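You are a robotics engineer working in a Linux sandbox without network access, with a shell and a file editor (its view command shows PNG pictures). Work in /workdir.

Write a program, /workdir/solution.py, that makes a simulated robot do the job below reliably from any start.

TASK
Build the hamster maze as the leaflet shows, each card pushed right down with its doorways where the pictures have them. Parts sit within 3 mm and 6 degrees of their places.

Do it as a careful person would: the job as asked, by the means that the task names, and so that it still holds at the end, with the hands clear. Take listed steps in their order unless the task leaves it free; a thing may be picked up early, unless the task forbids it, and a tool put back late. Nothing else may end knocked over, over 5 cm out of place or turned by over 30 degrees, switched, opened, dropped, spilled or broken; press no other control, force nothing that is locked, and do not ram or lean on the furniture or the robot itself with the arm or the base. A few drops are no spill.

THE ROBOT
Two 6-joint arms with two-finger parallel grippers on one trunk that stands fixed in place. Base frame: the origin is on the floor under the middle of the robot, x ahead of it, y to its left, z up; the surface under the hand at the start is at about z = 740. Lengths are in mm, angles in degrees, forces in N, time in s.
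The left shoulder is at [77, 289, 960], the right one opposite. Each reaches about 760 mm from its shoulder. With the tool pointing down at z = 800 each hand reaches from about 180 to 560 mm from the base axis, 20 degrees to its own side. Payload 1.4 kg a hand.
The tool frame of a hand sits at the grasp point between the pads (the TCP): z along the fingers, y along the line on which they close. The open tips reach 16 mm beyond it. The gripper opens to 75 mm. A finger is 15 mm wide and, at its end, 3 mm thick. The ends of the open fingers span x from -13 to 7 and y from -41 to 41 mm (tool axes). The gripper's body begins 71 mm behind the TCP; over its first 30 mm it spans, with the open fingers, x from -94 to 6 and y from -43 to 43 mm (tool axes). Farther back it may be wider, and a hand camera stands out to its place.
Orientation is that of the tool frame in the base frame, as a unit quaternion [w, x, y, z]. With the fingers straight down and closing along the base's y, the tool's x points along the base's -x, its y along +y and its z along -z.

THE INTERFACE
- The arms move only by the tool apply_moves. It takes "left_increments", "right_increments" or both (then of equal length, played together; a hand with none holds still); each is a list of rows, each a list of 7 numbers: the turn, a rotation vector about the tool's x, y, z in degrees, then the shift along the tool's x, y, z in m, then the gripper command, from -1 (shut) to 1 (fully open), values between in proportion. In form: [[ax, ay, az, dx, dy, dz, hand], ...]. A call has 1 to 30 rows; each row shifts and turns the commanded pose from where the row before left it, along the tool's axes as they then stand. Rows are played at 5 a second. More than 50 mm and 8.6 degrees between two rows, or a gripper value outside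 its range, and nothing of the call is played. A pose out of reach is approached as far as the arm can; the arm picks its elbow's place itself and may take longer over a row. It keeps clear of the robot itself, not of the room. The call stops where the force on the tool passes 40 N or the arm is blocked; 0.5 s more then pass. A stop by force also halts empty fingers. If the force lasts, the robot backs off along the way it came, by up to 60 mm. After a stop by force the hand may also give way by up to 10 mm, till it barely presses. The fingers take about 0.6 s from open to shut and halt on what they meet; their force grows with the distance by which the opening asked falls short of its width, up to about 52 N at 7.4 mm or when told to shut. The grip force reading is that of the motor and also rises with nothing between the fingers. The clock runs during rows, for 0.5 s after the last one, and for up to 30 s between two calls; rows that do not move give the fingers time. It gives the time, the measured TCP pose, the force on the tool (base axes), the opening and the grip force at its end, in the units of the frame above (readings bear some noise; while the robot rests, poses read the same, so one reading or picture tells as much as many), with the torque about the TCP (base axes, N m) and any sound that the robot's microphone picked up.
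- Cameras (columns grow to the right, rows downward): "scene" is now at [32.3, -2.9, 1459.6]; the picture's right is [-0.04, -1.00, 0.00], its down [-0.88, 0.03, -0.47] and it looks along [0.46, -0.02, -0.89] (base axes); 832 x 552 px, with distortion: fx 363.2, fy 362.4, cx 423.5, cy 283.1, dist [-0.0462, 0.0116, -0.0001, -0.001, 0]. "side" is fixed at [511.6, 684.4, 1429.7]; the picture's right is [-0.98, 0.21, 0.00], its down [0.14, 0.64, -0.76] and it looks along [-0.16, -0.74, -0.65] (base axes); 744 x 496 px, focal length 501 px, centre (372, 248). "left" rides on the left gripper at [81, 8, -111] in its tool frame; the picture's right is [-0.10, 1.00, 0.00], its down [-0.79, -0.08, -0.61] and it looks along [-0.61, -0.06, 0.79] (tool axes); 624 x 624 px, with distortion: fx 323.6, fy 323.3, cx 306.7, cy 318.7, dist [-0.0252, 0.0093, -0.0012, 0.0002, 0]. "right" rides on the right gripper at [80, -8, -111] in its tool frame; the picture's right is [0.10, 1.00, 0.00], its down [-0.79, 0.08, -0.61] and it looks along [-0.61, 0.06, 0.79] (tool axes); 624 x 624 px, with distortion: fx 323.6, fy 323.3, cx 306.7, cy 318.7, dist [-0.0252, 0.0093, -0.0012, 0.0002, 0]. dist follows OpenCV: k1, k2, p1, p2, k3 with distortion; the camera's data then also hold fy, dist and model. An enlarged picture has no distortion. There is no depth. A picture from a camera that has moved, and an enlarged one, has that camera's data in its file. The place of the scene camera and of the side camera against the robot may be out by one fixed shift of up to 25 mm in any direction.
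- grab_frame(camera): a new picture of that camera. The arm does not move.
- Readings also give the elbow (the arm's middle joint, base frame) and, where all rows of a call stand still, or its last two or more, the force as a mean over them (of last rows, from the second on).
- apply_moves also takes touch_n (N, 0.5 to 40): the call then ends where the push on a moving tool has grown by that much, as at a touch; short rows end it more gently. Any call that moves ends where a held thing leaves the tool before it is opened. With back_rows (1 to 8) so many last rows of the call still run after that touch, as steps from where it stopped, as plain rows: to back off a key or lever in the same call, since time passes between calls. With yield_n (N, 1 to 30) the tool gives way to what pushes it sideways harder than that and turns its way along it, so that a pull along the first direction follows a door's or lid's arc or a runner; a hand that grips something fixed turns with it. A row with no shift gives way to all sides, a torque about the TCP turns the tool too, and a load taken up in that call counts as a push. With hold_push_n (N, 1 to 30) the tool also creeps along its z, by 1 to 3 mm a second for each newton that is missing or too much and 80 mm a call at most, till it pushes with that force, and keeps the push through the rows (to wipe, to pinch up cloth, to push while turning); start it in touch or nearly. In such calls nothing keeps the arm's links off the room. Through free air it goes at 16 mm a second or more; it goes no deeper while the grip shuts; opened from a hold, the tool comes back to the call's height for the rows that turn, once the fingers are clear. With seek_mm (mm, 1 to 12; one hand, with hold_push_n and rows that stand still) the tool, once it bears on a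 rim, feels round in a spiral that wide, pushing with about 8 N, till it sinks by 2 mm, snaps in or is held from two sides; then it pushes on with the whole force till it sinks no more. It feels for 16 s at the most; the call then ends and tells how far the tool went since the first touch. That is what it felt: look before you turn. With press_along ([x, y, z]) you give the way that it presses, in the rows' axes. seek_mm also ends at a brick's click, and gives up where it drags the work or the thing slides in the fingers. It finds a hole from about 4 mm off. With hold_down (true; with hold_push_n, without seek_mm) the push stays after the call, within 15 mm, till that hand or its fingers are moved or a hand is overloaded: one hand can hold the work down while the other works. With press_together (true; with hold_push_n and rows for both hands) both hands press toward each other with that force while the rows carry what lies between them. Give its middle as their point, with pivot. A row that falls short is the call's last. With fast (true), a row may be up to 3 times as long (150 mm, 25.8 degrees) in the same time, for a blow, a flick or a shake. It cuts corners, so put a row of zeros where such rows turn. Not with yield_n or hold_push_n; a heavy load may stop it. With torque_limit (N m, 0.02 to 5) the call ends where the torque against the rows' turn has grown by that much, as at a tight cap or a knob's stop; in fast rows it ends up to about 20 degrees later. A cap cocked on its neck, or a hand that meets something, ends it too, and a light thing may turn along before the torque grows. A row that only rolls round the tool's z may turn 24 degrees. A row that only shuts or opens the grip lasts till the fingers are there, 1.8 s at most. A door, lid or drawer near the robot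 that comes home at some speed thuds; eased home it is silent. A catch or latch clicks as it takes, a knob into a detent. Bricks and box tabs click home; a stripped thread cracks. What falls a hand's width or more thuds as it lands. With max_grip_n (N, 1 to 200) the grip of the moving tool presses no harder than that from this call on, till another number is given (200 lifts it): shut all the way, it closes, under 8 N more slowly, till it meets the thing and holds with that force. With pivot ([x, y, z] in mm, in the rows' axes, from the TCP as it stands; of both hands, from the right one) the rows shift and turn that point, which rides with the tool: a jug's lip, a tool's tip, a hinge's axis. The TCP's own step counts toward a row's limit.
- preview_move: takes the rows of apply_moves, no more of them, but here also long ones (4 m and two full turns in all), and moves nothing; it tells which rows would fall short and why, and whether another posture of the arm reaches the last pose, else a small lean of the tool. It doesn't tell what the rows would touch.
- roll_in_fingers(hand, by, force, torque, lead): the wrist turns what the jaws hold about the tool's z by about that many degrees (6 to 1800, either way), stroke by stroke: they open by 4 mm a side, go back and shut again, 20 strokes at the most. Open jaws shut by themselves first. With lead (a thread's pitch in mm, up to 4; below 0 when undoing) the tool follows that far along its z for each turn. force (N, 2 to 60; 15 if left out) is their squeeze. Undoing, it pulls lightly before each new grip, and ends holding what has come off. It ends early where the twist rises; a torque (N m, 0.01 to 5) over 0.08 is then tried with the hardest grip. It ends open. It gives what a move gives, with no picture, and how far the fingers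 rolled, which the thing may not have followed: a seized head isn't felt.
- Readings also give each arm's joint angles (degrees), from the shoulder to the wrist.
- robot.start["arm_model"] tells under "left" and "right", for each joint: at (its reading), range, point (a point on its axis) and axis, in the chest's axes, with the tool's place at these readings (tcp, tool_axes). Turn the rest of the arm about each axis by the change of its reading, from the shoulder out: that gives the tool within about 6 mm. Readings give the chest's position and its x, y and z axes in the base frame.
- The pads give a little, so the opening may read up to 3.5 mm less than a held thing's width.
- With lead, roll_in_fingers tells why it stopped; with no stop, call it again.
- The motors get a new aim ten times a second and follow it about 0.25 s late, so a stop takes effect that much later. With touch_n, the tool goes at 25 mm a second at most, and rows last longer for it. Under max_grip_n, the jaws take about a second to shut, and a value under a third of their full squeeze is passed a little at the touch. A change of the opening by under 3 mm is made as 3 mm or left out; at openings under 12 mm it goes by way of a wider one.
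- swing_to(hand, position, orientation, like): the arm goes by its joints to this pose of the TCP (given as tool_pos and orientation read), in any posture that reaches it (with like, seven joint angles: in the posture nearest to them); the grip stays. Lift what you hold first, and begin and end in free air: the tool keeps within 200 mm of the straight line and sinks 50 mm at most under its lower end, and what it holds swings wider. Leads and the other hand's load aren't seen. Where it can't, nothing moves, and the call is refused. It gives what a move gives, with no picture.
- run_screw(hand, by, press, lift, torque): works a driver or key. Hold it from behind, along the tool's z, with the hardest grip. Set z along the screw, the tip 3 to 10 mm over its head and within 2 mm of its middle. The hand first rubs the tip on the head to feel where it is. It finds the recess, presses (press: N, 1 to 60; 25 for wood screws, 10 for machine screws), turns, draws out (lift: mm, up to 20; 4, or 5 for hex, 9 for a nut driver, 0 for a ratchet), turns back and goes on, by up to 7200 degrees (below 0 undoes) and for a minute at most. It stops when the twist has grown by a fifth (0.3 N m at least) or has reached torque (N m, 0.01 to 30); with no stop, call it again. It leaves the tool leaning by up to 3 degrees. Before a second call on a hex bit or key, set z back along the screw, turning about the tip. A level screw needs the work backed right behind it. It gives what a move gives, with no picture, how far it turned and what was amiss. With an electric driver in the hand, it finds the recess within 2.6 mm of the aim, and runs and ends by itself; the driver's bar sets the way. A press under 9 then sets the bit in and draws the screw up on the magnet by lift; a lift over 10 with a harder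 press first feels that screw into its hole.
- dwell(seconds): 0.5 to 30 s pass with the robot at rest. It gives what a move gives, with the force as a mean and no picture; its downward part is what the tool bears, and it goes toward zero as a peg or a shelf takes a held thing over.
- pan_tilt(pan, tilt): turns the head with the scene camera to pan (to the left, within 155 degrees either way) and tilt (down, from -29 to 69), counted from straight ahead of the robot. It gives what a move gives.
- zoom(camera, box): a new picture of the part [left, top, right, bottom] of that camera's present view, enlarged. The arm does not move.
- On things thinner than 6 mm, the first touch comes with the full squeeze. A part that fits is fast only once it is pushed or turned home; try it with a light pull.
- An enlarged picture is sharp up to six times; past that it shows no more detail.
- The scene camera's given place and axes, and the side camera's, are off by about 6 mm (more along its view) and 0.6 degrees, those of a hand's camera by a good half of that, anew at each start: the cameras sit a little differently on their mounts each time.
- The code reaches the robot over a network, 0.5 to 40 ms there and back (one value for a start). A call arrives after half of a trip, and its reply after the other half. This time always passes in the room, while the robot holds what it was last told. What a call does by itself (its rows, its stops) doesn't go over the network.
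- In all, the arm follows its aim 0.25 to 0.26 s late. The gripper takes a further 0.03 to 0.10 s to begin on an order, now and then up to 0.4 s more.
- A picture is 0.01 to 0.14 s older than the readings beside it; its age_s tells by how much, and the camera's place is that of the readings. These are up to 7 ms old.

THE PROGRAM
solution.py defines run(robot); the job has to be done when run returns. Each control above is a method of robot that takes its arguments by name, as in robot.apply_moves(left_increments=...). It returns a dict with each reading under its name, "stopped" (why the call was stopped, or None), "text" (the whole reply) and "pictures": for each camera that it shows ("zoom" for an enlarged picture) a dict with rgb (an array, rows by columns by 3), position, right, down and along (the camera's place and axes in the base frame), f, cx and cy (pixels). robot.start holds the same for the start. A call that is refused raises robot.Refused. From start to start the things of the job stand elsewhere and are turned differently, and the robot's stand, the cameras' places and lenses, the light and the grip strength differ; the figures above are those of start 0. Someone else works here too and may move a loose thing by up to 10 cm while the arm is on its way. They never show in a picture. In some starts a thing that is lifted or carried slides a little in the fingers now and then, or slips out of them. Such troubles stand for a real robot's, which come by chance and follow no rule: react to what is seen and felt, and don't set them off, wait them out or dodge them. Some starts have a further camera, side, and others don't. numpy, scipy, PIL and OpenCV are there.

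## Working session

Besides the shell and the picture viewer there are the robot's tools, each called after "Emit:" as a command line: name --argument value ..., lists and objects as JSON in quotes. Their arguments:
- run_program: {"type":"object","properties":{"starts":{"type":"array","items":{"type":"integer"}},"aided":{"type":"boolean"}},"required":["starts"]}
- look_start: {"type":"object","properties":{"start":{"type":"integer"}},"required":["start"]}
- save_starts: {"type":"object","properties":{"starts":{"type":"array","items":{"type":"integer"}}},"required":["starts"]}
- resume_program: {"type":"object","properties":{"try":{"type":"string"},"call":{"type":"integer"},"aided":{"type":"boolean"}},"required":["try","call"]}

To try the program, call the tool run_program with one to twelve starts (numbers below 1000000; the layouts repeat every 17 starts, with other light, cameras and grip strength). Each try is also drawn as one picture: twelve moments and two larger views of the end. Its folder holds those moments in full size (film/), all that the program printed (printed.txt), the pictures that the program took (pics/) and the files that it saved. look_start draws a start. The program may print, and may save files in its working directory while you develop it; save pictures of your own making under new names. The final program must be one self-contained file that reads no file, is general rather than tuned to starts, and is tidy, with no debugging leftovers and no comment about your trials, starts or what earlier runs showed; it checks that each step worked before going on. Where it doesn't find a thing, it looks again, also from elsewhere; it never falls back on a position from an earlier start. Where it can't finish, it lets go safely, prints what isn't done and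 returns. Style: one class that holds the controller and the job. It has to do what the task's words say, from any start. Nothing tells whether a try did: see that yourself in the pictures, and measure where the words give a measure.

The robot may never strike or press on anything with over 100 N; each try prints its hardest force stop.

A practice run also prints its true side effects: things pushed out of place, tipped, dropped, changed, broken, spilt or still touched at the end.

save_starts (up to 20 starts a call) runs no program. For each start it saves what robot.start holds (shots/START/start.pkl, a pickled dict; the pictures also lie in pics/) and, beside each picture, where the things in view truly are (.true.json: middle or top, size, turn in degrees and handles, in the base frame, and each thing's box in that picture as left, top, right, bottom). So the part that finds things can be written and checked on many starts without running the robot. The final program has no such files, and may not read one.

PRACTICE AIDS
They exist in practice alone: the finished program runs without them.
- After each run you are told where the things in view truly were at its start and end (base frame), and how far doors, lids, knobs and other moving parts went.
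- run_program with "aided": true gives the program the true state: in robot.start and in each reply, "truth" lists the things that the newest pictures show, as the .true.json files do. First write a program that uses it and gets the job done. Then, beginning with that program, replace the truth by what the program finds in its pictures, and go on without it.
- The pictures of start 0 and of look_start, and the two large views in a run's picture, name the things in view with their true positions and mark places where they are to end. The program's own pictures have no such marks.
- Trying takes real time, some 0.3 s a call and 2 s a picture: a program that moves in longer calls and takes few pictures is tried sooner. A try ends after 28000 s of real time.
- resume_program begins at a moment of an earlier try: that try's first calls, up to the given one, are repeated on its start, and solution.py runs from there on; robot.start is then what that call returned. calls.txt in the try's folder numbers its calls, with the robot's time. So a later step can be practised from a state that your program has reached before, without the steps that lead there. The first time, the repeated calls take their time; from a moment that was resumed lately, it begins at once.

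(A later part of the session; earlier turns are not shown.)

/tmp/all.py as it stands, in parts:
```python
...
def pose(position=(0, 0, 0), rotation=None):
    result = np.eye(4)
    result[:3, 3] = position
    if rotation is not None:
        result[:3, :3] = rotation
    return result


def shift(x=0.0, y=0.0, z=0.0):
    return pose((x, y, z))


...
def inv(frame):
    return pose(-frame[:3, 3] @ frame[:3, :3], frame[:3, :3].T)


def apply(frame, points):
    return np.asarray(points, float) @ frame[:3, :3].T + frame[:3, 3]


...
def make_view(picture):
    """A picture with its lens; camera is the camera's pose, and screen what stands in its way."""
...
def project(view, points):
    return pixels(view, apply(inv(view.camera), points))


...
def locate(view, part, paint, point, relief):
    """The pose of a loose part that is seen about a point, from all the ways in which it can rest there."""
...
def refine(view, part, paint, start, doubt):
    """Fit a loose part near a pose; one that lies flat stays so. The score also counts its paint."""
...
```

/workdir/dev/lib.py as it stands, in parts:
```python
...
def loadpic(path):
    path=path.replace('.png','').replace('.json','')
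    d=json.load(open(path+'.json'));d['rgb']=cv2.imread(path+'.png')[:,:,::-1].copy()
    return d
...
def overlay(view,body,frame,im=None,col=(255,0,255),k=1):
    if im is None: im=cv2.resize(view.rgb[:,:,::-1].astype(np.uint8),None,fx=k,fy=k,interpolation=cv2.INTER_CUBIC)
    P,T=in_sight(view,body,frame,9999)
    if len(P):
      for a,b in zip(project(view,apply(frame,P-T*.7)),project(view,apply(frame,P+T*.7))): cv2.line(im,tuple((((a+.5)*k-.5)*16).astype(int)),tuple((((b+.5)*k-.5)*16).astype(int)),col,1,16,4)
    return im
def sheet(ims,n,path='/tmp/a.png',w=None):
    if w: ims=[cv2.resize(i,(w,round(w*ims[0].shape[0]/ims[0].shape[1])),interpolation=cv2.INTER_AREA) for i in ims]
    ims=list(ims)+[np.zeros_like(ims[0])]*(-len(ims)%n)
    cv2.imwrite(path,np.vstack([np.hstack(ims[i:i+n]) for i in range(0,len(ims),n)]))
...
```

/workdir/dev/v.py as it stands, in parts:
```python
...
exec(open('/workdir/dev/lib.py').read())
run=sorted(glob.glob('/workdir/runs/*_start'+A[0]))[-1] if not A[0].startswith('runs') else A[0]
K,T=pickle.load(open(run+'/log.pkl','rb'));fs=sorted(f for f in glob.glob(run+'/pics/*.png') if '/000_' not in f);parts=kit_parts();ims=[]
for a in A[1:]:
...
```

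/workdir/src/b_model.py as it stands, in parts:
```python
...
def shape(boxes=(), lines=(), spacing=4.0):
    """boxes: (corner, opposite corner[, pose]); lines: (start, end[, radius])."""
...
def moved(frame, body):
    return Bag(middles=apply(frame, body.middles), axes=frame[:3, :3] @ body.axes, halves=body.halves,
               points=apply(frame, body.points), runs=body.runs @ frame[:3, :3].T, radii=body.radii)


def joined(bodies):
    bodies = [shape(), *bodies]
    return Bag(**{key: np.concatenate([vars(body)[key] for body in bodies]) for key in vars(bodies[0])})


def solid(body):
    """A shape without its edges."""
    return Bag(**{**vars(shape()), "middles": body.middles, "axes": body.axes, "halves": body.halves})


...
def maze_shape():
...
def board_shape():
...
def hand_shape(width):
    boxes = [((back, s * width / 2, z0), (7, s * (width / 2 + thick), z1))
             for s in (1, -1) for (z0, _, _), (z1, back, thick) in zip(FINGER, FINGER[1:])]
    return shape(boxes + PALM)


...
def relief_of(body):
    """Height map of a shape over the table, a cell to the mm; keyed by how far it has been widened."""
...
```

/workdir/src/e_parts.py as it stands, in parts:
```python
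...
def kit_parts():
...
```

```bash
cd /workdir && ./L 0 | grep -v "route\|look \|sighting" | cut -c1-200; echo; ./L 1 | grep -v "route\|look \|sighting" | cut -c1-200
```

```text
 3 mount left 0.94 [0.97 -2.29 -8.26 -0.06 -0.14 -0.07]
 6 mount right 0.88 [1.68 0.25 -6.41 -0.08 0.18 0.]
 9 kit 0.84 [370.87 -45.2 759.55] [0.03 0.24 0.13]
 9 leaflet 0.95 [203.32 61.43 -16.97] 4.12
 16 overview 0.83 [0.03 0.01 -0.05 -0.02 0.01 -0.01]
 22 examine purple cup [147. 57. 9.] (0.76, 0.72, 60, ([144.68, 52.39, 11.]), ([0., -0., 1.]), [(0.59, 180), (0.46, 88)])
 22 PICK purple cup right 5.7 width 30.5 gape 22 (0, 0, 0) [-0.12 0.49 -0.87] [146.29 45.72 24.89]
 28 follow 0.87 62 1.0 [-0.46 0.45 0. -0. -0. -0.01]
 31 follow 0.8 57 0.98 [-0.45 0.13 0. -0. -0. -0.01]
 34 follow 0.88 63 1.0 [-0.07 -0.01 -0. 0. 0. 0.]
 39 at grasp [-1.09 -2.13 -1.04 0.97 -1.15 0.27]
 40 width 29.4
 42 gripped 0.86 58 [0.27 -0.08 -0.01 -0.18 0.44 0.] [0.38 0.41 0.32 2.45 2.32 4.] [0.11 -0.35 0.07 -0.42 0.07 -0.22]
 42 gripped 0.85 57 [0.34 -0.05 -0.01 -0.14 0.49 0.] [0.39 0.41 0.32 2.48 2.38 4.] [0.11 -0.3 0.06 0.07 0.02 -0.08]
 42 gripped 0.86 58 [0.42 -0.03 -0.01 -0.13 0.52 0.] [0.4 0.42 0.32 2.51 2.43 4.] [0.11 -0.24 0.05 0.57 0. 0.08]
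 44 held 0.82 55 [-0.03 0.01 -0.01] slid 0.76 51 [-0.19 0.47 -0.38] [0.63 0.64 5.2]
 44 PLACE 1.9 [62. -93. 6.] [0. 0. 1.] True
 47 held 0.76 51 [-0.19 0.04 -0.04] slid 0.69 47 [0. 0.3 -0.51] [0.66 0.7 5.28]
 49 held 0.62 42 [-0.21 0.05 -0.04] slid 0.58 39 [0.02 0.39 -1.7] [0.76 0.8 5.51]
 49 hover [0.16 1.03 8.98 0.16 1.03 8.98]
 50 down -6 [-2.12 0.81 -0.3 -2.12 0.81 -0.3]
 51 held 0.57 39 [-0.15 0.03 -0.03] slid 0.56 38 [0.11 0.03 -1.64] [0.76 0.76 5.49]
 51 stuck? [-1.77 0.55 0.06 -1.77 0.55 0.06]
 51 ATTEMPTS purple cup 1
 57 examine purple cup [56. -87. 9.] (0.77, 0.75, 54, ([63.16, -93.92, 17.]), ([0., -0., 1.]), [(0.41, 180), (0.32, 88)])
 57 placed True 1.49
 63 examine right hurdle [-98. 416. 9.] (0.9, 0.67, 101, ([-96.22, 409.89, -8.]), ([-0., 0., 1.]), [(0.63, 180), (0.53, 9)])
 63 PICK right hurdle left 9.5 width 12 gape 12 (-12, 0, 0) [0.21 0.49 -0.85] [-93.88 407.54 7.78]
 67 follow 0.68 92 0.71 [0.21 1.05 0. -0.01 -0.02 0.02]
 70 follow 0.78 102 0.43 [0.1 -0.12 -0. -0.01 -0.01 0.05]
 70 SETBACK the right hurdle is not where it was
 75 examine right hurdle [-98. 415. 9.] (0.88, 0.66, 100, ([-96.14, 410. , -8.]), ([-0., 0., 1.]), [(0.66, 180), (0.49, 160)])
 75 PICK right hurdle left 9.5 width 12 gape 16 (-12, 0, 0) [0.21 0.49 -0.85] [-93.79 407.66 7.78]
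 79 follow 0.73 97 0.74 [0.15 0.58 0. -0.02 -0.02 -0.06]
 82 follow 0.77 100 0.39 [0.31 0.18 -0. -0.01 -0.01 -0.01]
 82 SETBACK the right hurdle is not where it was
 87 examine right hurdle [-100. 413. 9.] (0.86, 0.64, 96, ([-96.37, 409.91, -8.01]), ([-0., 0., 1.]), [(0.55, 180), (0.4, 20)])
 87 PICK right hurdle left 9.5 width 12 gape 16 (-12, 0, 0) [0.21 0.49 -0.85] [-94.02 407.56 7.78]
 91 follow 0.71 95 0.74 [0.21 0.67 -0. -0.01 -0.01 -0.05]
 94 follow 0.75 98 0.41 [0.25 0.19 -0. -0.01 -0.01 0.01]
 94 SETBACK the right hurdle is not where it was

 3 mount left 0.97 [1.13 -0.55 0.55 -0.35 -0.15 -0.07]
 6 mount right 0.96 [2.05 -3.55 -7.96 -0.07 0.35 0.17]
 9 kit 0.84 [378.44 55.09 762.51] [-0.45 0.12 0.14]
 9 leaflet 0.9 [223.89 25.52 -17.] -9.46
 16 overview 0.84 [-0. -0.01 0.02 -0.02 0.01 -0.01]
 22 examine purple cup [59. 343. 9.] (1.08, 0.93, 76, ([51.19, 346.01, 11.]), ([-0., 0., 1.]), [(0.76, 180), (0.57, 88)])
 22 PICK purple cup left 5.6 width 30.5 gape 22 (0, 0, 0) [0.66 -0.39 -0.64] [46.45 348.77 20.91]
 26 follow 0.69 57 0.91 [0.28 -0.18 -0. -0. 0.01 2.47]
 29 follow 0.6 49 0.85 [1.03 -0.53 0. -0.01 -0. 3.93]
 37 follow 0.49 28 0.78 [2.07 -1.14 0. 0. 0. -0.15]
 40 at grasp [0.24 -0.33 0.13 -0.11 -0.87 -0.12]
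 41 width 30.0
 43 gripped 0.54 26 [0.67 0.19 0.78 0.27 -0.81 -0.] [1.4 1.08 0.1 0.49 0.36 4.] [0.82 -0.36 0.11 0.36 0.64 -0.44]
 43 gripped 0.57 26 [0.45 -0.15 0.82 -0.03 -0.87 -0.] [1.38 1.09 0.11 0.48 0.41 4.] [0.79 -0. 0.2 0.13 0.81 -0.27]
 43 gripped 0.57 26 [0.47 -0.12 0.81 0.05 -0.86 -0.] [1.39 1.12 0.11 0.49 0.4 4.] [0.79 -0.04 0.18 0.09 0.76 -0.34]
 45 held 0.37 24 [0.01 -0. -0.] slid 0.81 56 [3.29 -5.55 -0.05] [0.55 0.96 0.69]
 45 PLACE 8.9 [62. -93. 6.] [0. 0. 1.] True
 48 held 0.63 44 [0. -0.01 0.01] slid 0.91 60 [1.32 -1.5 2.85] [0.52 0.78 0.46]
 50 held 0.58 37 [0.04 -0. 0.] slid 0.79 39 [-1.57 4.12 0.99] [0.69 1. 0.44]
 50 hover [2.14 3.52 8.68 2.14 3.52 8.68]
 54 held 0.79 39 [-0.07 -0.01 0.02] slid 0.77 38 [-0.53 0.81 0.01] [0.56 0.86 0.45]
 54 hover [-0.17 1.6 6.76 -0.17 1.6 6.76]
 55 down -6 [0.98 0.29 -0.21 0.98 0.29 -0.21]
 56 held 0.65 22 [-0.06 0.04 -0.04] slid 0.53 23 [0.33 -1.06 -0.2] [1.12 1.53 0.52]
 56 stuck? [0.79 -0.81 -0.15 0.79 -0.81 -0.15]
 56 ATTEMPTS purple cup 1
STOPPED 60 stopped in row 1 (left hand): the force on the tool passed its limit at 40 N (the readings are from after the stop); the commanded pose is now the measured one
 60 SHORT left stopped in row 1 (left hand): the force on the tool passed its limit at 40 N (the readings are from after the stop); the commanded pose is now the measured one []
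 63 examine purple cup [60. -79. 9.] (0.45, 0.38, 22, ([45.32, -74.84, 21.14]), ([-0.66, -0.75, 0.04]), [(0.36, 88), (0.33, 88)])
 64 examine purple cup [74. -101. 9.] (0.78, 0.67, 55, ([63.41, -95.73, 17.]), ([0., 0., 1.]), [(0.76, 180), (0.49, 88)])
 64 placed False 4.19
 64 PICK purple cup right 4.7 width 30.5 gape 9 (0, 0, 0) [0.33 -0.38 -0.87] [58.92 -90.54 26.89]
 71 follow 0.45 22 0.85 [-0.22 -0.64 -0. 0. -0. 0.]
 74 follow 0.41 20 0.73 [-0.11 0.35 0. -0. -0. -0.]
STOPPED 78 stopped in row 1 (right hand): the force on the tool passed its limit at 49 N (the readings are from after the stop); the commanded pose is now the measured one
 78 SHORT right stopped in row 1 (right hand): the force on the tool passed its limit at 49 N (the readings are from after the stop); the commanded pose is now the measured one []
 83 follow 0.41 21 0.89 [0.11 -0.09 0. -0. -0. -0.]
STOPPED 85 stopped in row 2 (right hand): the force on the tool passed its limit at 45 N (the readings are from after the stop); the commanded pose is now the measured one
 85 SHORT right stopped in row 2 (right hand): the force on the tool passed its limit at 45 N (the readings are from after the stop); the commanded pose is now the measured one []
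STOPPED 88 stopped in row 1 (right hand): the force on the tool passed its limit at 40 N (the readings are from after the stop); the commanded pose is now the measured one
 88 SHORT right stopped in row 1 (right hand): the force on the tool passed its limit at 40 N (the readings are from after the stop); the commanded pose is now the measured one []
 90 at grasp [-1.5 1.2 -4.75 -0.09 3.07 -0.94]
 91 width 30.0
 93 gripped 0.37 25 [0.28 -0.36 0.01 0.15 0.14 -0.] [0.47 0.47 0.36 2.73 2.78 4.] [-0.44 -0.03 -0.22 0.01 0.21 0.]
 93 gripped 0.34 24 [0.18 -0.44 0.02 0.19 0.12 -0.] [0.47 0.47 0.36 2.72 2.75 4.] [-0.45 -0.12 -0.21 0.11 0.23 -0.35]
 93 gripped 0.35 24 [0.24 -0.37 -0. 0.21 0.1 -0.] [0.47 0.48 0.36 2.73 2.78 4.] [-0.42 0.02 -0.22 0.23 0.22 -0.7]
 95 held 0.37 26 [0.05 -0.01 0.01] slid 0.43 30 [0.37 -0.19 -0.07] [0.88 1.37 5.49]
 95 PLACE 2.0 [62. -93. 6.] [0. 0. 1.] True
 97 held 0.42 30 [0.04 -0.01 0.01] slid 0.44 31 [0.16 0.21 -0.08] [0.85 1.34 5.39]
 99 held 0.34 24 [0.03 -0.01 0.01] slid 0.39 27 [-0.2 0.5 -0.08] [0.85 1.33 5.47]
 99 hover [-3.38 9.71 3.07 -3.38 9.71 3.07]
 103 held 0.37 26 [-0.1 0.02 -0.02] slid 0.36 25 [0.52 0.22 0.25] [0.88 1.44 5.48]
 103 hover [0.99 -0.95 7.88 0.99 -0.95 7.88]
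 104 down -6 [-5.92 2.83 1.9 -5.92 2.83 1.9]
 105 held 0.41 29 [0.01 -0. 0.] slid 0.36 24 [-0.8 1.37 -0.71] [0.87 1.36 5.44]
 105 stuck? [-4.37 2.98 2.6 -4.37 2.98 2.6]
 106 slide [0.19 -0.98 0.] [-0.01 -1.98 0.33 -0.01 -1.98 0.33]
 107 down -6 [-1.38 -0.6 0.05 -1.38 -0.6 0.05]
 108 held 0.37 26 [-0.04 0.01 -0.01] slid 0.37 26 [-0.28 0.61 -0.03] [0.86 1.33 5.5]
 108 stuck? [-3.37 -0.73 -0.18 -3.37 -0.73 -0.18]
 108 ATTEMPTS purple cup 1
 114 examine purple cup [68. -93. 9.] (0.63, 0.61, 27, ([64.33, -91.4 , 17.]), ([-0., -0., -1.]), [(0.5, 139), (0.48, 0)])
 114 placed False 36.9
 114 PICK purple cup right 20.2 width 30.5 gape 9 (0, 0, 0) [0.54 -0.54 -0.64] [58.29 -85.35 25.48]
 119 follow 0.77 40 0.77 [-1.1 -3.67 0. -0.01 0. -1.81]
 122 follow 0.63 30 0.69 [-1.39 1. -0. -0.01 -0. -0.51]
 129 follow 0.2 9 0.34 [0.13 -0.4 0. -0. 0. -0.09]
 129 SETBACK the purple cup is not where it was
 134 examine purple cup [80. -92. 9.] (0.83, 0.88, 71, ([62.26, -91.6 , 17.]), ([0., -0., 1.]), [(0.64, 180), (0.45, 135)])
 135 examine purple cup [66. -70. 9.] (0.56, 0.65, 34, ([63.25, -90.5 , 17.]), ([-0., -0., -1.]), [(0.4, 136), (0.37, 88)])
 139 examine purple cup [68. -96. 9.] (0.89, 0.88, 63, ([63.43, -91.31, 17.]), ([-0., -0., 1.]), [(0.38, 180), (0.34, 88)])
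 139 PICK purple cup right 3.6 width 30.5 gape 9 (0, 0, 0) [0.35 -0.35 -0.87] [59.99 -87.87 27.43]
 143 follow 0.71 51 0.53 [-0.19 0.64 0. 0. 0. -0.]
 146 follow 0.86 61 0.5 [0.21 -0.85 0. 0. 0. -0.02]
 151 follow 0.9 64 0.5 [-0.07 0.58 0. -0. 0. -0.01]
 155 at grasp [0.18 -0.47 -0.13 0.69 1.43 -0.31]
 156 width 30.3
 158 gripped 0.85 57 [-0.18 0.11 -0.05 0.28 -0.04 0.] [0.42 0.44 0.31 2.6 2.48 4.] [0.17 -0.09 0.06 -0.19 0.16 -0.12]
 158 gripped 0.85 57 [-0.19 0.09 -0.05 0.27 -0.08 0.] [0.42 0.44 0.31 2.61 2.5 4.] [0.17 -0.08 0.06 -0.06 0.13 -0.06]
 158 gripped 0.85 57 [-0.21 0.07 -0.05 0.28 -0.12 0.] [0.42 0.44 0.31 2.63 2.51 4.] [0.17 -0.08 0.05 0.07 0.11 -0.02]
 160 held 0.8 54 [-0.04 0. -0.01] slid 0.8 54 [0.03 -0.01 -0.67] [0.42 0.62 5.19]
 160 PLACE 1.9 [62. -93. 6.] [0. 0. 1.] True
 162 held 0.77 52 [-0.06 0. -0.01] slid 0.78 53 [-0.01 0.04 -0.85] [0.44 0.64 5.24]
 164 held 0.71 47 [-0.07 0.01 -0.01] slid 0.7 47 [0.04 -0.03 -1.36] [0.49 0.73 5.35]
 164 hover [2.4 2.86 7.51 2.4 2.86 7.51]
 167 held 0.69 46 [-0.06 0.01 -0.] slid 0.69 47 [-0.04 0.04 -1.43] [0.48 0.71 5.26]
 167 hover [-0.76 0.44 6.96 -0.76 0.44 6.96]
 168 down -6 [1.27 -0.73 0.97 1.27 -0.73 0.97]
 169 held 0.64 43 [-0.11 0.01 -0.01] slid 0.72 49 [0.15 0.35 -1.63] [0.49 0.74 5.31]
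 169 stuck? [1.06 -0.47 0.6 1.06 -0.47 0.6]
 169 ATTEMPTS purple cup 1
 175 examine purple cup [70. -93. 9.] (0.5, 0.53, 19, ([63.15, -91.59, 17.]), ([0., 0., -1.]), [(0.46, 0), (0.46, 138)])
 176 examine purple cup [44. -91. 9.] (0.83, 0.79, 57, ([61.57, -92.28, 17.]), ([0., 0., 1.]), [(0.41, 180), (0.34, 88)])
 176 placed True 0.85
 182 examine right hurdle [-10. 389. 9.] (0.92, 0.69, 119, ([-12.7 , 387.78, 9.]), ([0., 0., -1.]), [(0.92, 0), (0.91, 0)])
 182 PICK right hurdle left 30.8 width 44 gape 22 (0, 0, 0) [0.52 -0.38 -0.77] [-22.62 395.11 22.14]
 187 follow 0.34 34 1.0 [0.17 -0.49 0. -0. -0. 1.26]
 187 SETBACK the right hurdle is not where it was
 193 examine right hurdle [-9. 390. 9.] (0.98, 0.75, 126, ([-12.75, 387.7 , 8.99]), ([-0., -0., -1.]), [(0.96, 0), (0.62, 90)])
 193 PICK right hurdle left 30.8 width 44 gape 22 (0, 0, 0) [0.52 -0.38 -0.77] [-22.66 395.05 22.14]
 198 follow 0.31 31 1.0 [0.81 -0.18 0. 0. 0. 0.64]
 198 SETBACK the right hurdle is not where it was
```

```bash
cd /workdir && ./L 1 | sed -n '/^ *22 /,/^ *64 /p' | grep "route\|look " | cut -c1-150; sed -n 55,63p runs/016_start1/calls.txt | cut -c1-200; python3 dev/v.py 1 25:2 36:2 42:2 45:2 56:2 62:2
```

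```text
 23 route 1 0 35
 25 look left 0.79 569 [-0.91 -0.65 -0.23 0.35 -0.03 0.14] [0.21 0.15 0.09 0.13]
 28 look left 0.78 387 [-0.55 -0.18 0.18 -0.26 0.16 0.02] [0.19 0.07 0.12 0.07]
 36 look left 0.79 174 [-0.2 0.21 -1.2 -0.55 0.12 0.19] [0.26 0.11 0.23 0.12]
 42 look left 0.79 185 [-0.82 -0.49 -0.2 -0.07 0.04 0.19] [0.25 0.12 0.23 0.11]
 45 look left 0.88 514 [-0.29 -0.32 0.18 0.1 -0.2 -0.14] [0.18 0.08 0.09 0.08]
 45 route 13 0 91
 48 look left 0.81 646 [-1.24 -3.09 0.83 0.12 -0.22 0.13] [0.05 0.04 0.04 0.04]
 50 look left 0.83 380 [-0.5 1.45 -0.29 -0.05 0.01 -0.05] [0.04 0.04 0.06 0.09]
 54 look left 0.83 374 [0.07 1.6 -0.22 -0.27 -0.01 -0.11] [0.05 0.04 0.06 0.1]
 56 look left 0.83 342 [0.01 -0.88 -0.21 -0.04 0.11 0.04] [0.05 0.04 0.06 0.12]
 62 look left 0.84 657 [0.14 0.76 -0.49 -0.18 -0.07 0.03] [0.05 0.04 0.04 0.04]
55 82.8 s apply_moves
56 82.8 s grab_frame
57 83.7 s apply_moves
58 85.9 s apply_moves
59 88.4 s apply_moves
60 89.6 s apply_moves
61 90.4 s swing_to
62 90.4 s grab_frame
63 90.5 s zoom
```

View /tmp/a.png

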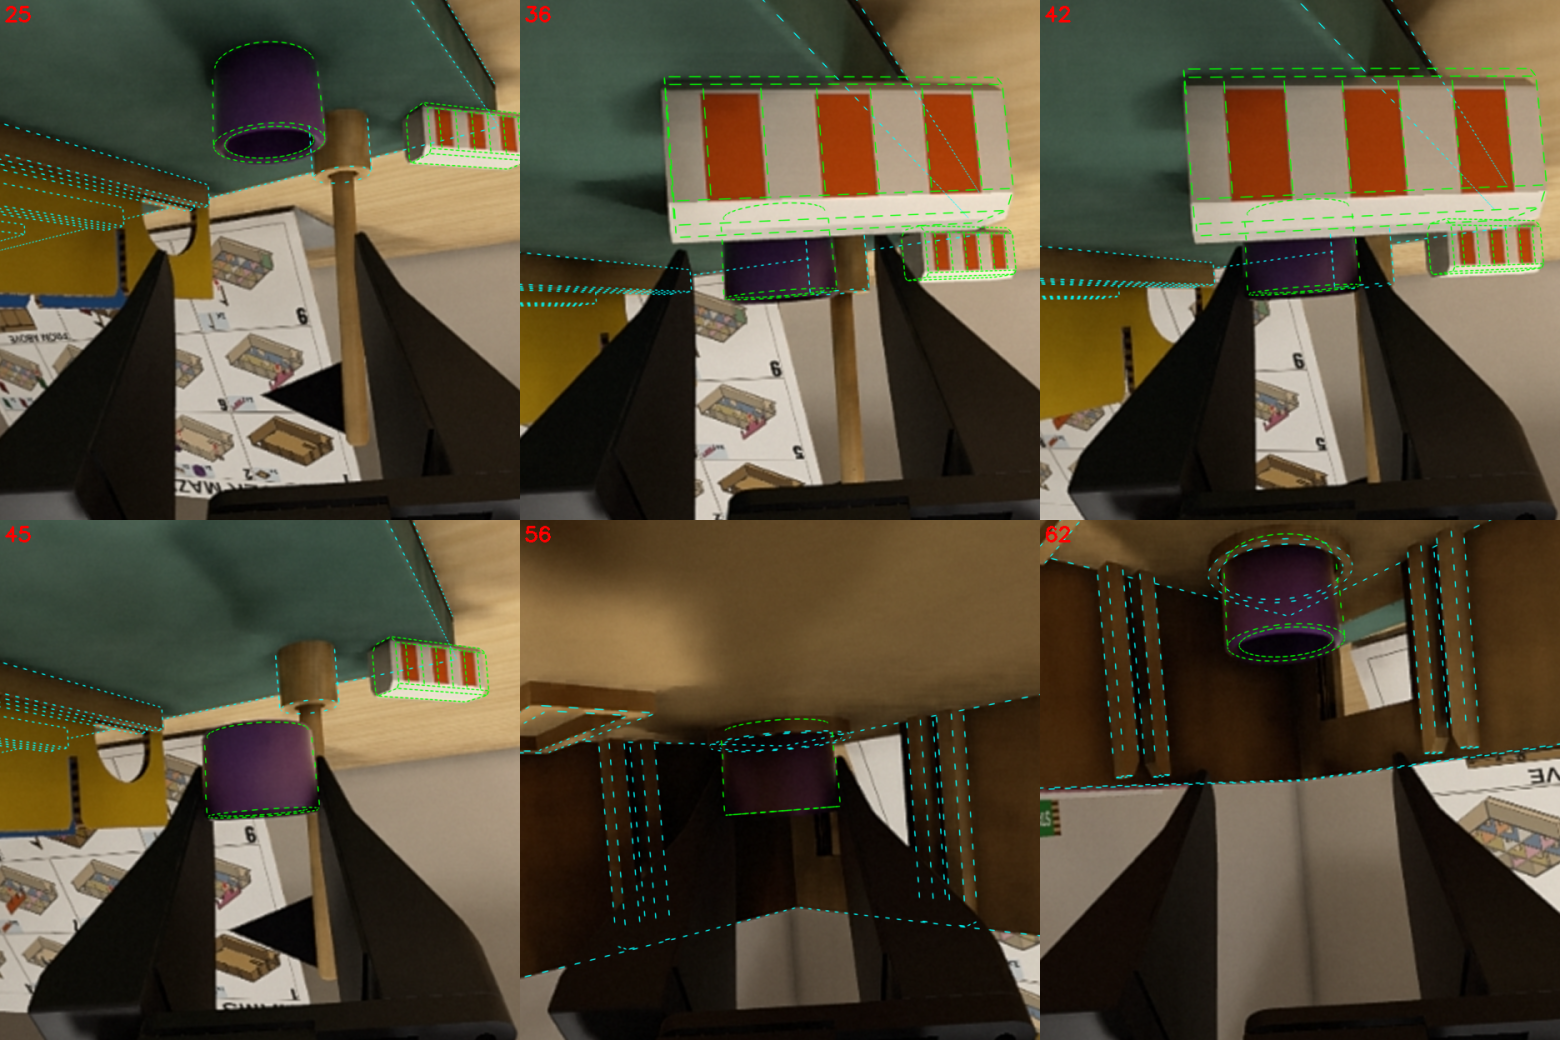

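```bash
cd /workdir && cat > dev/z.py <<'E'
# usage: z.py start n1 n2 ... : the pictures returned by those calls (zooms), as they are
import sys,glob,cv2,numpy as np
A=sys.argv[1:];run=sorted(glob.glob('/workdir/runs/*_start'+A[0]))[-1] if not A[0].startswith('runs') else A[0]
fs=sorted(f for f in glob.glob(run+'/pics/*.png') if '/000_' not in f)
calls=[int(l.split()[0]) for l in open(run+'/calls.txt') if l.split()[-1] in('grab_frame','zoom')]
ims=[]
for a in A[1:]:
    k=min(range(len(calls)),key=lambda k:abs(calls[k]-int(a)));im=cv2.imread(fs[k]);im=cv2.resize(im,(400,400*im.shape[0]//im.shape[1]),interpolation=cv2.INTER_AREA);im=np.pad(im,((0,400-len(im)),(0,0),(0,0)));cv2.putText(im,str(calls[k]),(5,25),0,.8,(0,0,255),2);ims.append(im)
n=min(4,len(ims));ims+=[0*ims[0]]*(-len(ims)%n);cv2.imwrite('/tmp/a.png',np.vstack([np.hstack(ims[i:i+n]) for i in range(0,len(ims),n)]))
E
python3 dev/z.py 1 64 71 74 83 114 134 139 146 176 182 187 198
```

```text
(no output)
```

View /tmp/a.png

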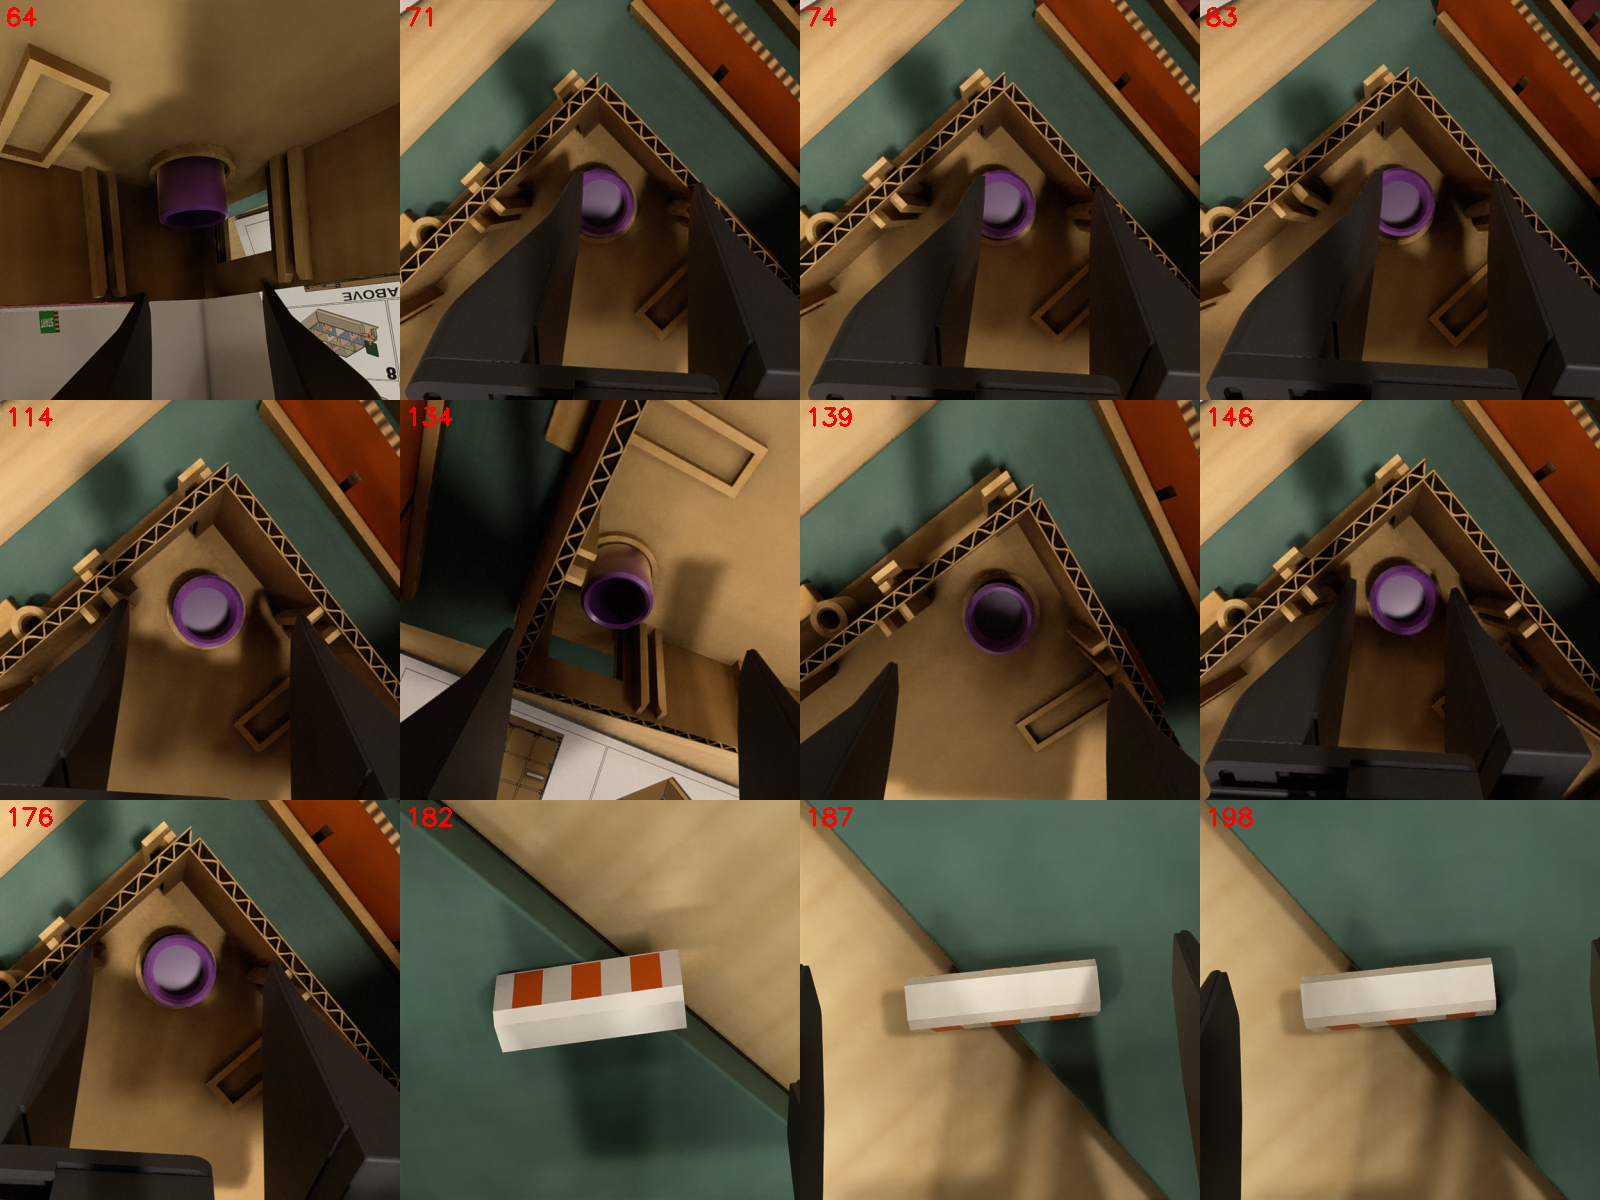

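```bash
cd /workdir && ./L 1 | sed -n '/^ *64 PICK/,/^ *99 /p' | grep "route\|look " | cut -c1-150; ./L 1 | head -20 | grep "look\|sight"; ./L 0 | grep "look" | awk '{print $1,$3,$4,$5,$6,$7,$8,$9,$10,$11}' | head -30; python3 - <<'E'
import pickle,numpy as np
np.set_printoptions(precision=1,suppress=True,linewidth=200)
K,T=pickle.load(open('/workdir/runs/016_start1/log.pkl','rb'))
for k in K:
    if 64<k['n']<95: print(k['n'],k['tool'][:3,3],k['joints'])
for t in T:
    if 64<t['n']<90: print(t['n'],t['hand'],t['steps'],t['goal'],t['end']-t['goal'],t['F'])
E
```

```text
 65 route 3 0 64
 67 route 1 0 77
 70 look right 0.84 674 [-5.13 6.41 4.04 -0.07 1.25 0.27] [0.09 0.09 0.11 0.02]
 73 look right 0.82 1236 [-0.42 -0.46 -2.62 0.21 0.34 -0.62] [0.06 0.06 0.08 0.01]
 82 look right 0.82 1236 [0.48 0.08 -2.09 0.26 0.27 -0.2] [0.06 0.06 0.09 0.01]
 92 look right 0.72 579 [0.57 1.2 2.13 -0.29 -0.31 0.2] [0.04 0.05 0.07 0.02]
 95 look right 0.72 1022 [-1.62 -0.54 1.91 -0.02 -0.18 0.07] [0.05 0.06 0.06 0.02]
 95 route 1 0 6
 97 look right 0.76 604 [0.27 0.4 1.29 -0.41 -0.25 0.13] [0.06 0.08 0.09 0.02]
 99 look right 0.73 587 [0.22 0.61 0.34 -0.03 -0.14 0.11] [0.05 0.05 0.07 0.02]
 10 look left 0.85 676 [-5.15 -1.79 -7.53 -1.51 -3.54 -2.49] [0.36 0.29 0.31 0.03]
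 11 look right 0.82 657 [-7.03 -6.18 -6.94 -1.25 -3.83 0.46] [0.53 0.36 0.43 0.04]
 17 sighting purple cup [52 346 9] (0.68, ([49.82, 345.19, 11.]))
 17 sighting purple cup [74 360 9] (0.63, ([61.23, 357.07, 15.14]))
 17 sighting purple cup [50 372 9] (0.58, ([61.35, 360.1 , 15.14]))
 17 sighting right hurdle [-8 392 9] (1.16, ([-11.95, 387.48, 9.]))
 18 sighting purple cup [52 346 9] (0.96, ([51.4 , 346.73, 11.]))
 18 sighting left hurdle [128 388 9] (0.81, ([126.68, 383.46, 9.]))
 21 look left 0.88 704 [1.28 -4.5 3.54 0.1 0.57 0.09] [0.18 0.09 0.16 0.03]
10 left 0.81 646 [3.89 -4.38 -6.36 -0.49 -2.44 -2.15]
11 right 0.75 600 [1.24 -2.49 -1.66 -3.47 0.52 3.36]
21 left 0.74 592 [-0.01 -4.53 5.01 -0.12 -0.09 0.12]
27 right 0.8 602 [-0.21 -4.69 -0.62 0.9 -1.05 0.56]
30 right 0.78 413 [0.05 0.33 -0.25 -0.06 -0.1 0.06]
33 right 0.8 310 [-0.01 0.18 0.21 0.06 -0.04 0.07]
41 right 0.79 315 [-0.66 0.63 -0.16 -0.05 -0.28 -0.01]
44 right 0.79 457 [-0.96 -0.92 1.63 0.08 0.01 0.1]
47 right 0.74 595 [-0.68 -0.38 1.63 -0.15 -0.8 -0.36]
49 right 0.73 587 [1.18 -0.67 0.2 -0.04 -0.07 -0.07]
51 right 0.73 585 [0.04 -0.36 -0.42 -0.05 0.01 -0.12]
56 right 0.74 588 [0.56 0.28 0.52 0.02 -0.27 0.12]
62 left 0.85 1138 [0.02 -1.58 -0.03 0.28 -0.08 -0.03]
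66 left 0.89 190 [-0.21 0.28 -0.76 -0. -0.21 0.12]
69 left 0.91 184 [-0.37 -0.4 -0.52 -0.02 -0.19 0.17]
74 left 0.85 1157 [-0.13 0.36 0.62 0.01 -0.15 -0.01]
78 left 0.89 181 [-0.11 -0.11 -0.17 -0.12 -0.15 0.01]
81 left 0.9 194 [-0.51 0.19 -0.4 0.08 -0.19 0.01]
86 left 0.85 1167 [-0.17 0.29 0.74 0.06 -0.19 -0.]
90 left 0.9 184 [0.1 0.12 -0.41 -0.06 -0.06 0.13]
93 left 0.89 194 [-0.26 -0.02 -0.05 -0.09 -0.07 0.04]
70 [  50.5 -102.4   76.8] [ 51.1  54.6  69.7  65.4 122.9 -78.4]
73 [  50.2 -100.7   75.6] [ 51.2  55.8  68.7  66.5 123.6 -79.9]
82 [ 50.2 -97.9  74.8] [ 52.4  58.6  66.3  68.4 127.3 -78.8]
92 [ 58.  -88.6  26.9] [ 51.3  62.3  66.5  59.7 122.3 -79.4]
67 left 33 [  0. -10.  80.  45.  90.   0.] [-0.1 -0.6 -0.1 -0.2  0.7  0.1] [1.1, -0.6, -4.2]
69 right 40 [ 51.1  56.1  67.5  65.1 121.1 -78.9] [-0.1 -1.5  2.2  0.2  1.8  0.5] [-4.7, -9.0, 3.9]
72 right 6 [ 50.5  58.5  66.7  62.7 120.  -80.1] [ 0.8 -2.7  2.   3.8  3.7  0.2] [-1.6, 2.2, 15.3]
75 right 1 [ 50.3  57.8  68.7  60.3 119.9 -80.5] [ 1.  -1.8  0.   5.9  3.7  0.6] [-9.0, -0.4, 22.1]
76 right 1 [ 50.3  57.8  68.7  60.3 119.9 -80.5] [ 1.  -1.7  0.   5.8  3.7  0.5] [-11.6, 0.0, 29.9]
77 right 1 [ 50.3  57.8  68.7  60.3 119.9 -80.5] [ 1.  -1.  -0.2  5.7  3.6  0.5] [-16.2, 1.5, 35.8]
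79 right 1 [ 50.3  57.9  68.5  60.5 119.9 -80.5] [ 1.  -2.2  0.1  6.   4.  -0.1] [0.9, 3.3, 1.9]
80 right 1 [ 50.3  57.9  68.6  60.5 119.9 -80.6] [ 1.  -1.5 -0.7  6.3  4.1  0.2] [-11.4, -5.3, 16.4]
81 right 13 [ 50.3  61.2  67.6  59.1 119.7 -79.7] [ 2.1 -2.6 -1.3  9.3  7.6  0.9] [-10.8, -1.3, 22.3]
84 right 1 [ 50.   58.6  71.3  55.4 118.6 -81.7] [ 2.3 -2.5 -0.4  8.5  8.3  0.7] [-13.1, 8.0, 34.2]
86 right 1 [ 50.3  61.3  67.7  58.9 119.8 -79.8] [ 1.9 -4.8  0.4  8.   6.2 -0.5] [-0.1, 1.7, 0.9]
87 right 1 [ 50.3  61.   68.1  58.7 119.8 -79.8] [ 1.9 -2.5 -1.9  8.2  5.9  0.7] [-4.8, -6.3, 7.5]
89 right 1 [ 50.   58.5  71.7  55.2 118.5 -81.5] [ 1.7  3.8 -5.1  5.6  4.5  2.9] [0.3, 0.9, -0.8]
```

```bash
cd /workdir && cat >> dev/lib.py <<'E'
class Run:
    def __init__(s,name):
        s.dir=sorted(glob.glob('/workdir/runs/*_start'+name))[-1] if not name.startswith('runs') else '/workdir/'+name
        s.K,s.T=pickle.load(open(s.dir+'/log.pkl','rb'))[:2];fs=sorted(f for f in glob.glob(s.dir+'/pics/*.png') if '/000_' not in f)
        s.files=dict(zip([int(l.split()[0]) for l in open(s.dir+'/calls.txt') if l.split()[-1] in('grab_frame','zoom')],fs))
    def view(s,n,without=None):
        """the picture of call n (look or hand zoom) with corrected camera; screen = hand + scenery"""
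        n=min(s.files,key=lambda m:abs(m-n));k=[k for k in s.K if k['n']<=n][-1];base=make_view(loadpic(s.files[k['n']]));v=make_view(loadpic(s.files[n]))
        v.camera=k['camera']@inv(base.given)@v.given;v.k=k;parts=kit_parts();v.parts=parts;v.n=n
        v.scen=solid(joined([maze_shape(),board_shape()]+[moved(P,p.shape) for i,(p,P) in enumerate(zip(parts,k['poses'])) if P is not None and i!=without and i!=k['held']]))
        v.screen=joined([moved(k['tool'],hand_shape(k['width'])),v.scen]);return v
def crop(v,body,frame,mid,k=2,r=200,label=''):
    im=overlay(v,body,frame,k=k,col=(0,255,0));c=(project(v,apply(frame,mid))*k).astype(int);im=np.pad(im,((r,r),(r,r),(0,0)));im=im[c[1]:c[1]+2*r,c[0]:c[0]+2*r].copy();cv2.putText(im,label,(5,22),0,.6,(0,0,255),2);return im
E
cat > dev/t37.py <<'E'
exec(open('/workdir/dev/lib.py').read())
R=Run('runs/016_start1');ims=[]
for n in(64,114,135,175,176,139):
    v=R.view(n,0);P=v.parts[0];pa=P.paint(v)
    f=locate(v,P,pa,np.array([62,-93,9.]),relief_of(v.scen));g=refine(v,P,pa,shift(62,-92,6),2.5)
    print(n,'%.2f'%f.score,f.pose[:3,3],f.pose[2,2],f.rivals,'| %.2f %.2f %d'%(g.score,g.share,g.count),g.pose[:3,3],g.cover)
    ims.append(crop(v,joined([P.shape,moved(inv(g.pose),maze_shape())]),g.pose,P.middle,3,200,str(n)))
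sheet(ims,3)
E
python3 dev/t37.py
```

```text
64 0.75 [ 64.58 -96.55  28.01] -0.9999998897564518 [(0.71, 0), (0.48, 88)] | 0.70 0.58 48 [ 62.88 -94.9    6.  ] 0.7760417
114 0.63 [ 64.34 -91.4   28.  ] -0.9999999852559877 [(0.53, 88), (0.48, 0)] | 0.84 0.74 53 [ 62.66 -91.48   6.  ] 0.78340656
135 0.79 [ 62.18 -91.62   6.  ] 0.9999999843201219 [(0.67, 180), (0.44, 88)] | 0.79 0.84 67 [ 62.17 -91.63   6.  ] 0.24804688
175 0.49 [ 63.16 -91.65  28.  ] -0.9999999925399382 [(0.48, 0), (0.48, 138)] | 0.88 0.83 59 [ 61.59 -92.26   6.  ] 0.6187337
176 0.50 [ 64.23 -90.15   6.  ] 0.9999999999827759 [(0.46, 138), (0.44, 180)] | 0.83 0.79 57 [ 61.57 -92.28   6.  ] 0.5677083
139 0.89 [ 63.43 -91.31   6.  ] 0.9999999990550236 [(0.38, 180), (0.36, 88)] | 0.89 0.88 63 [ 63.43 -91.31   6.  ] 0.4910482
```

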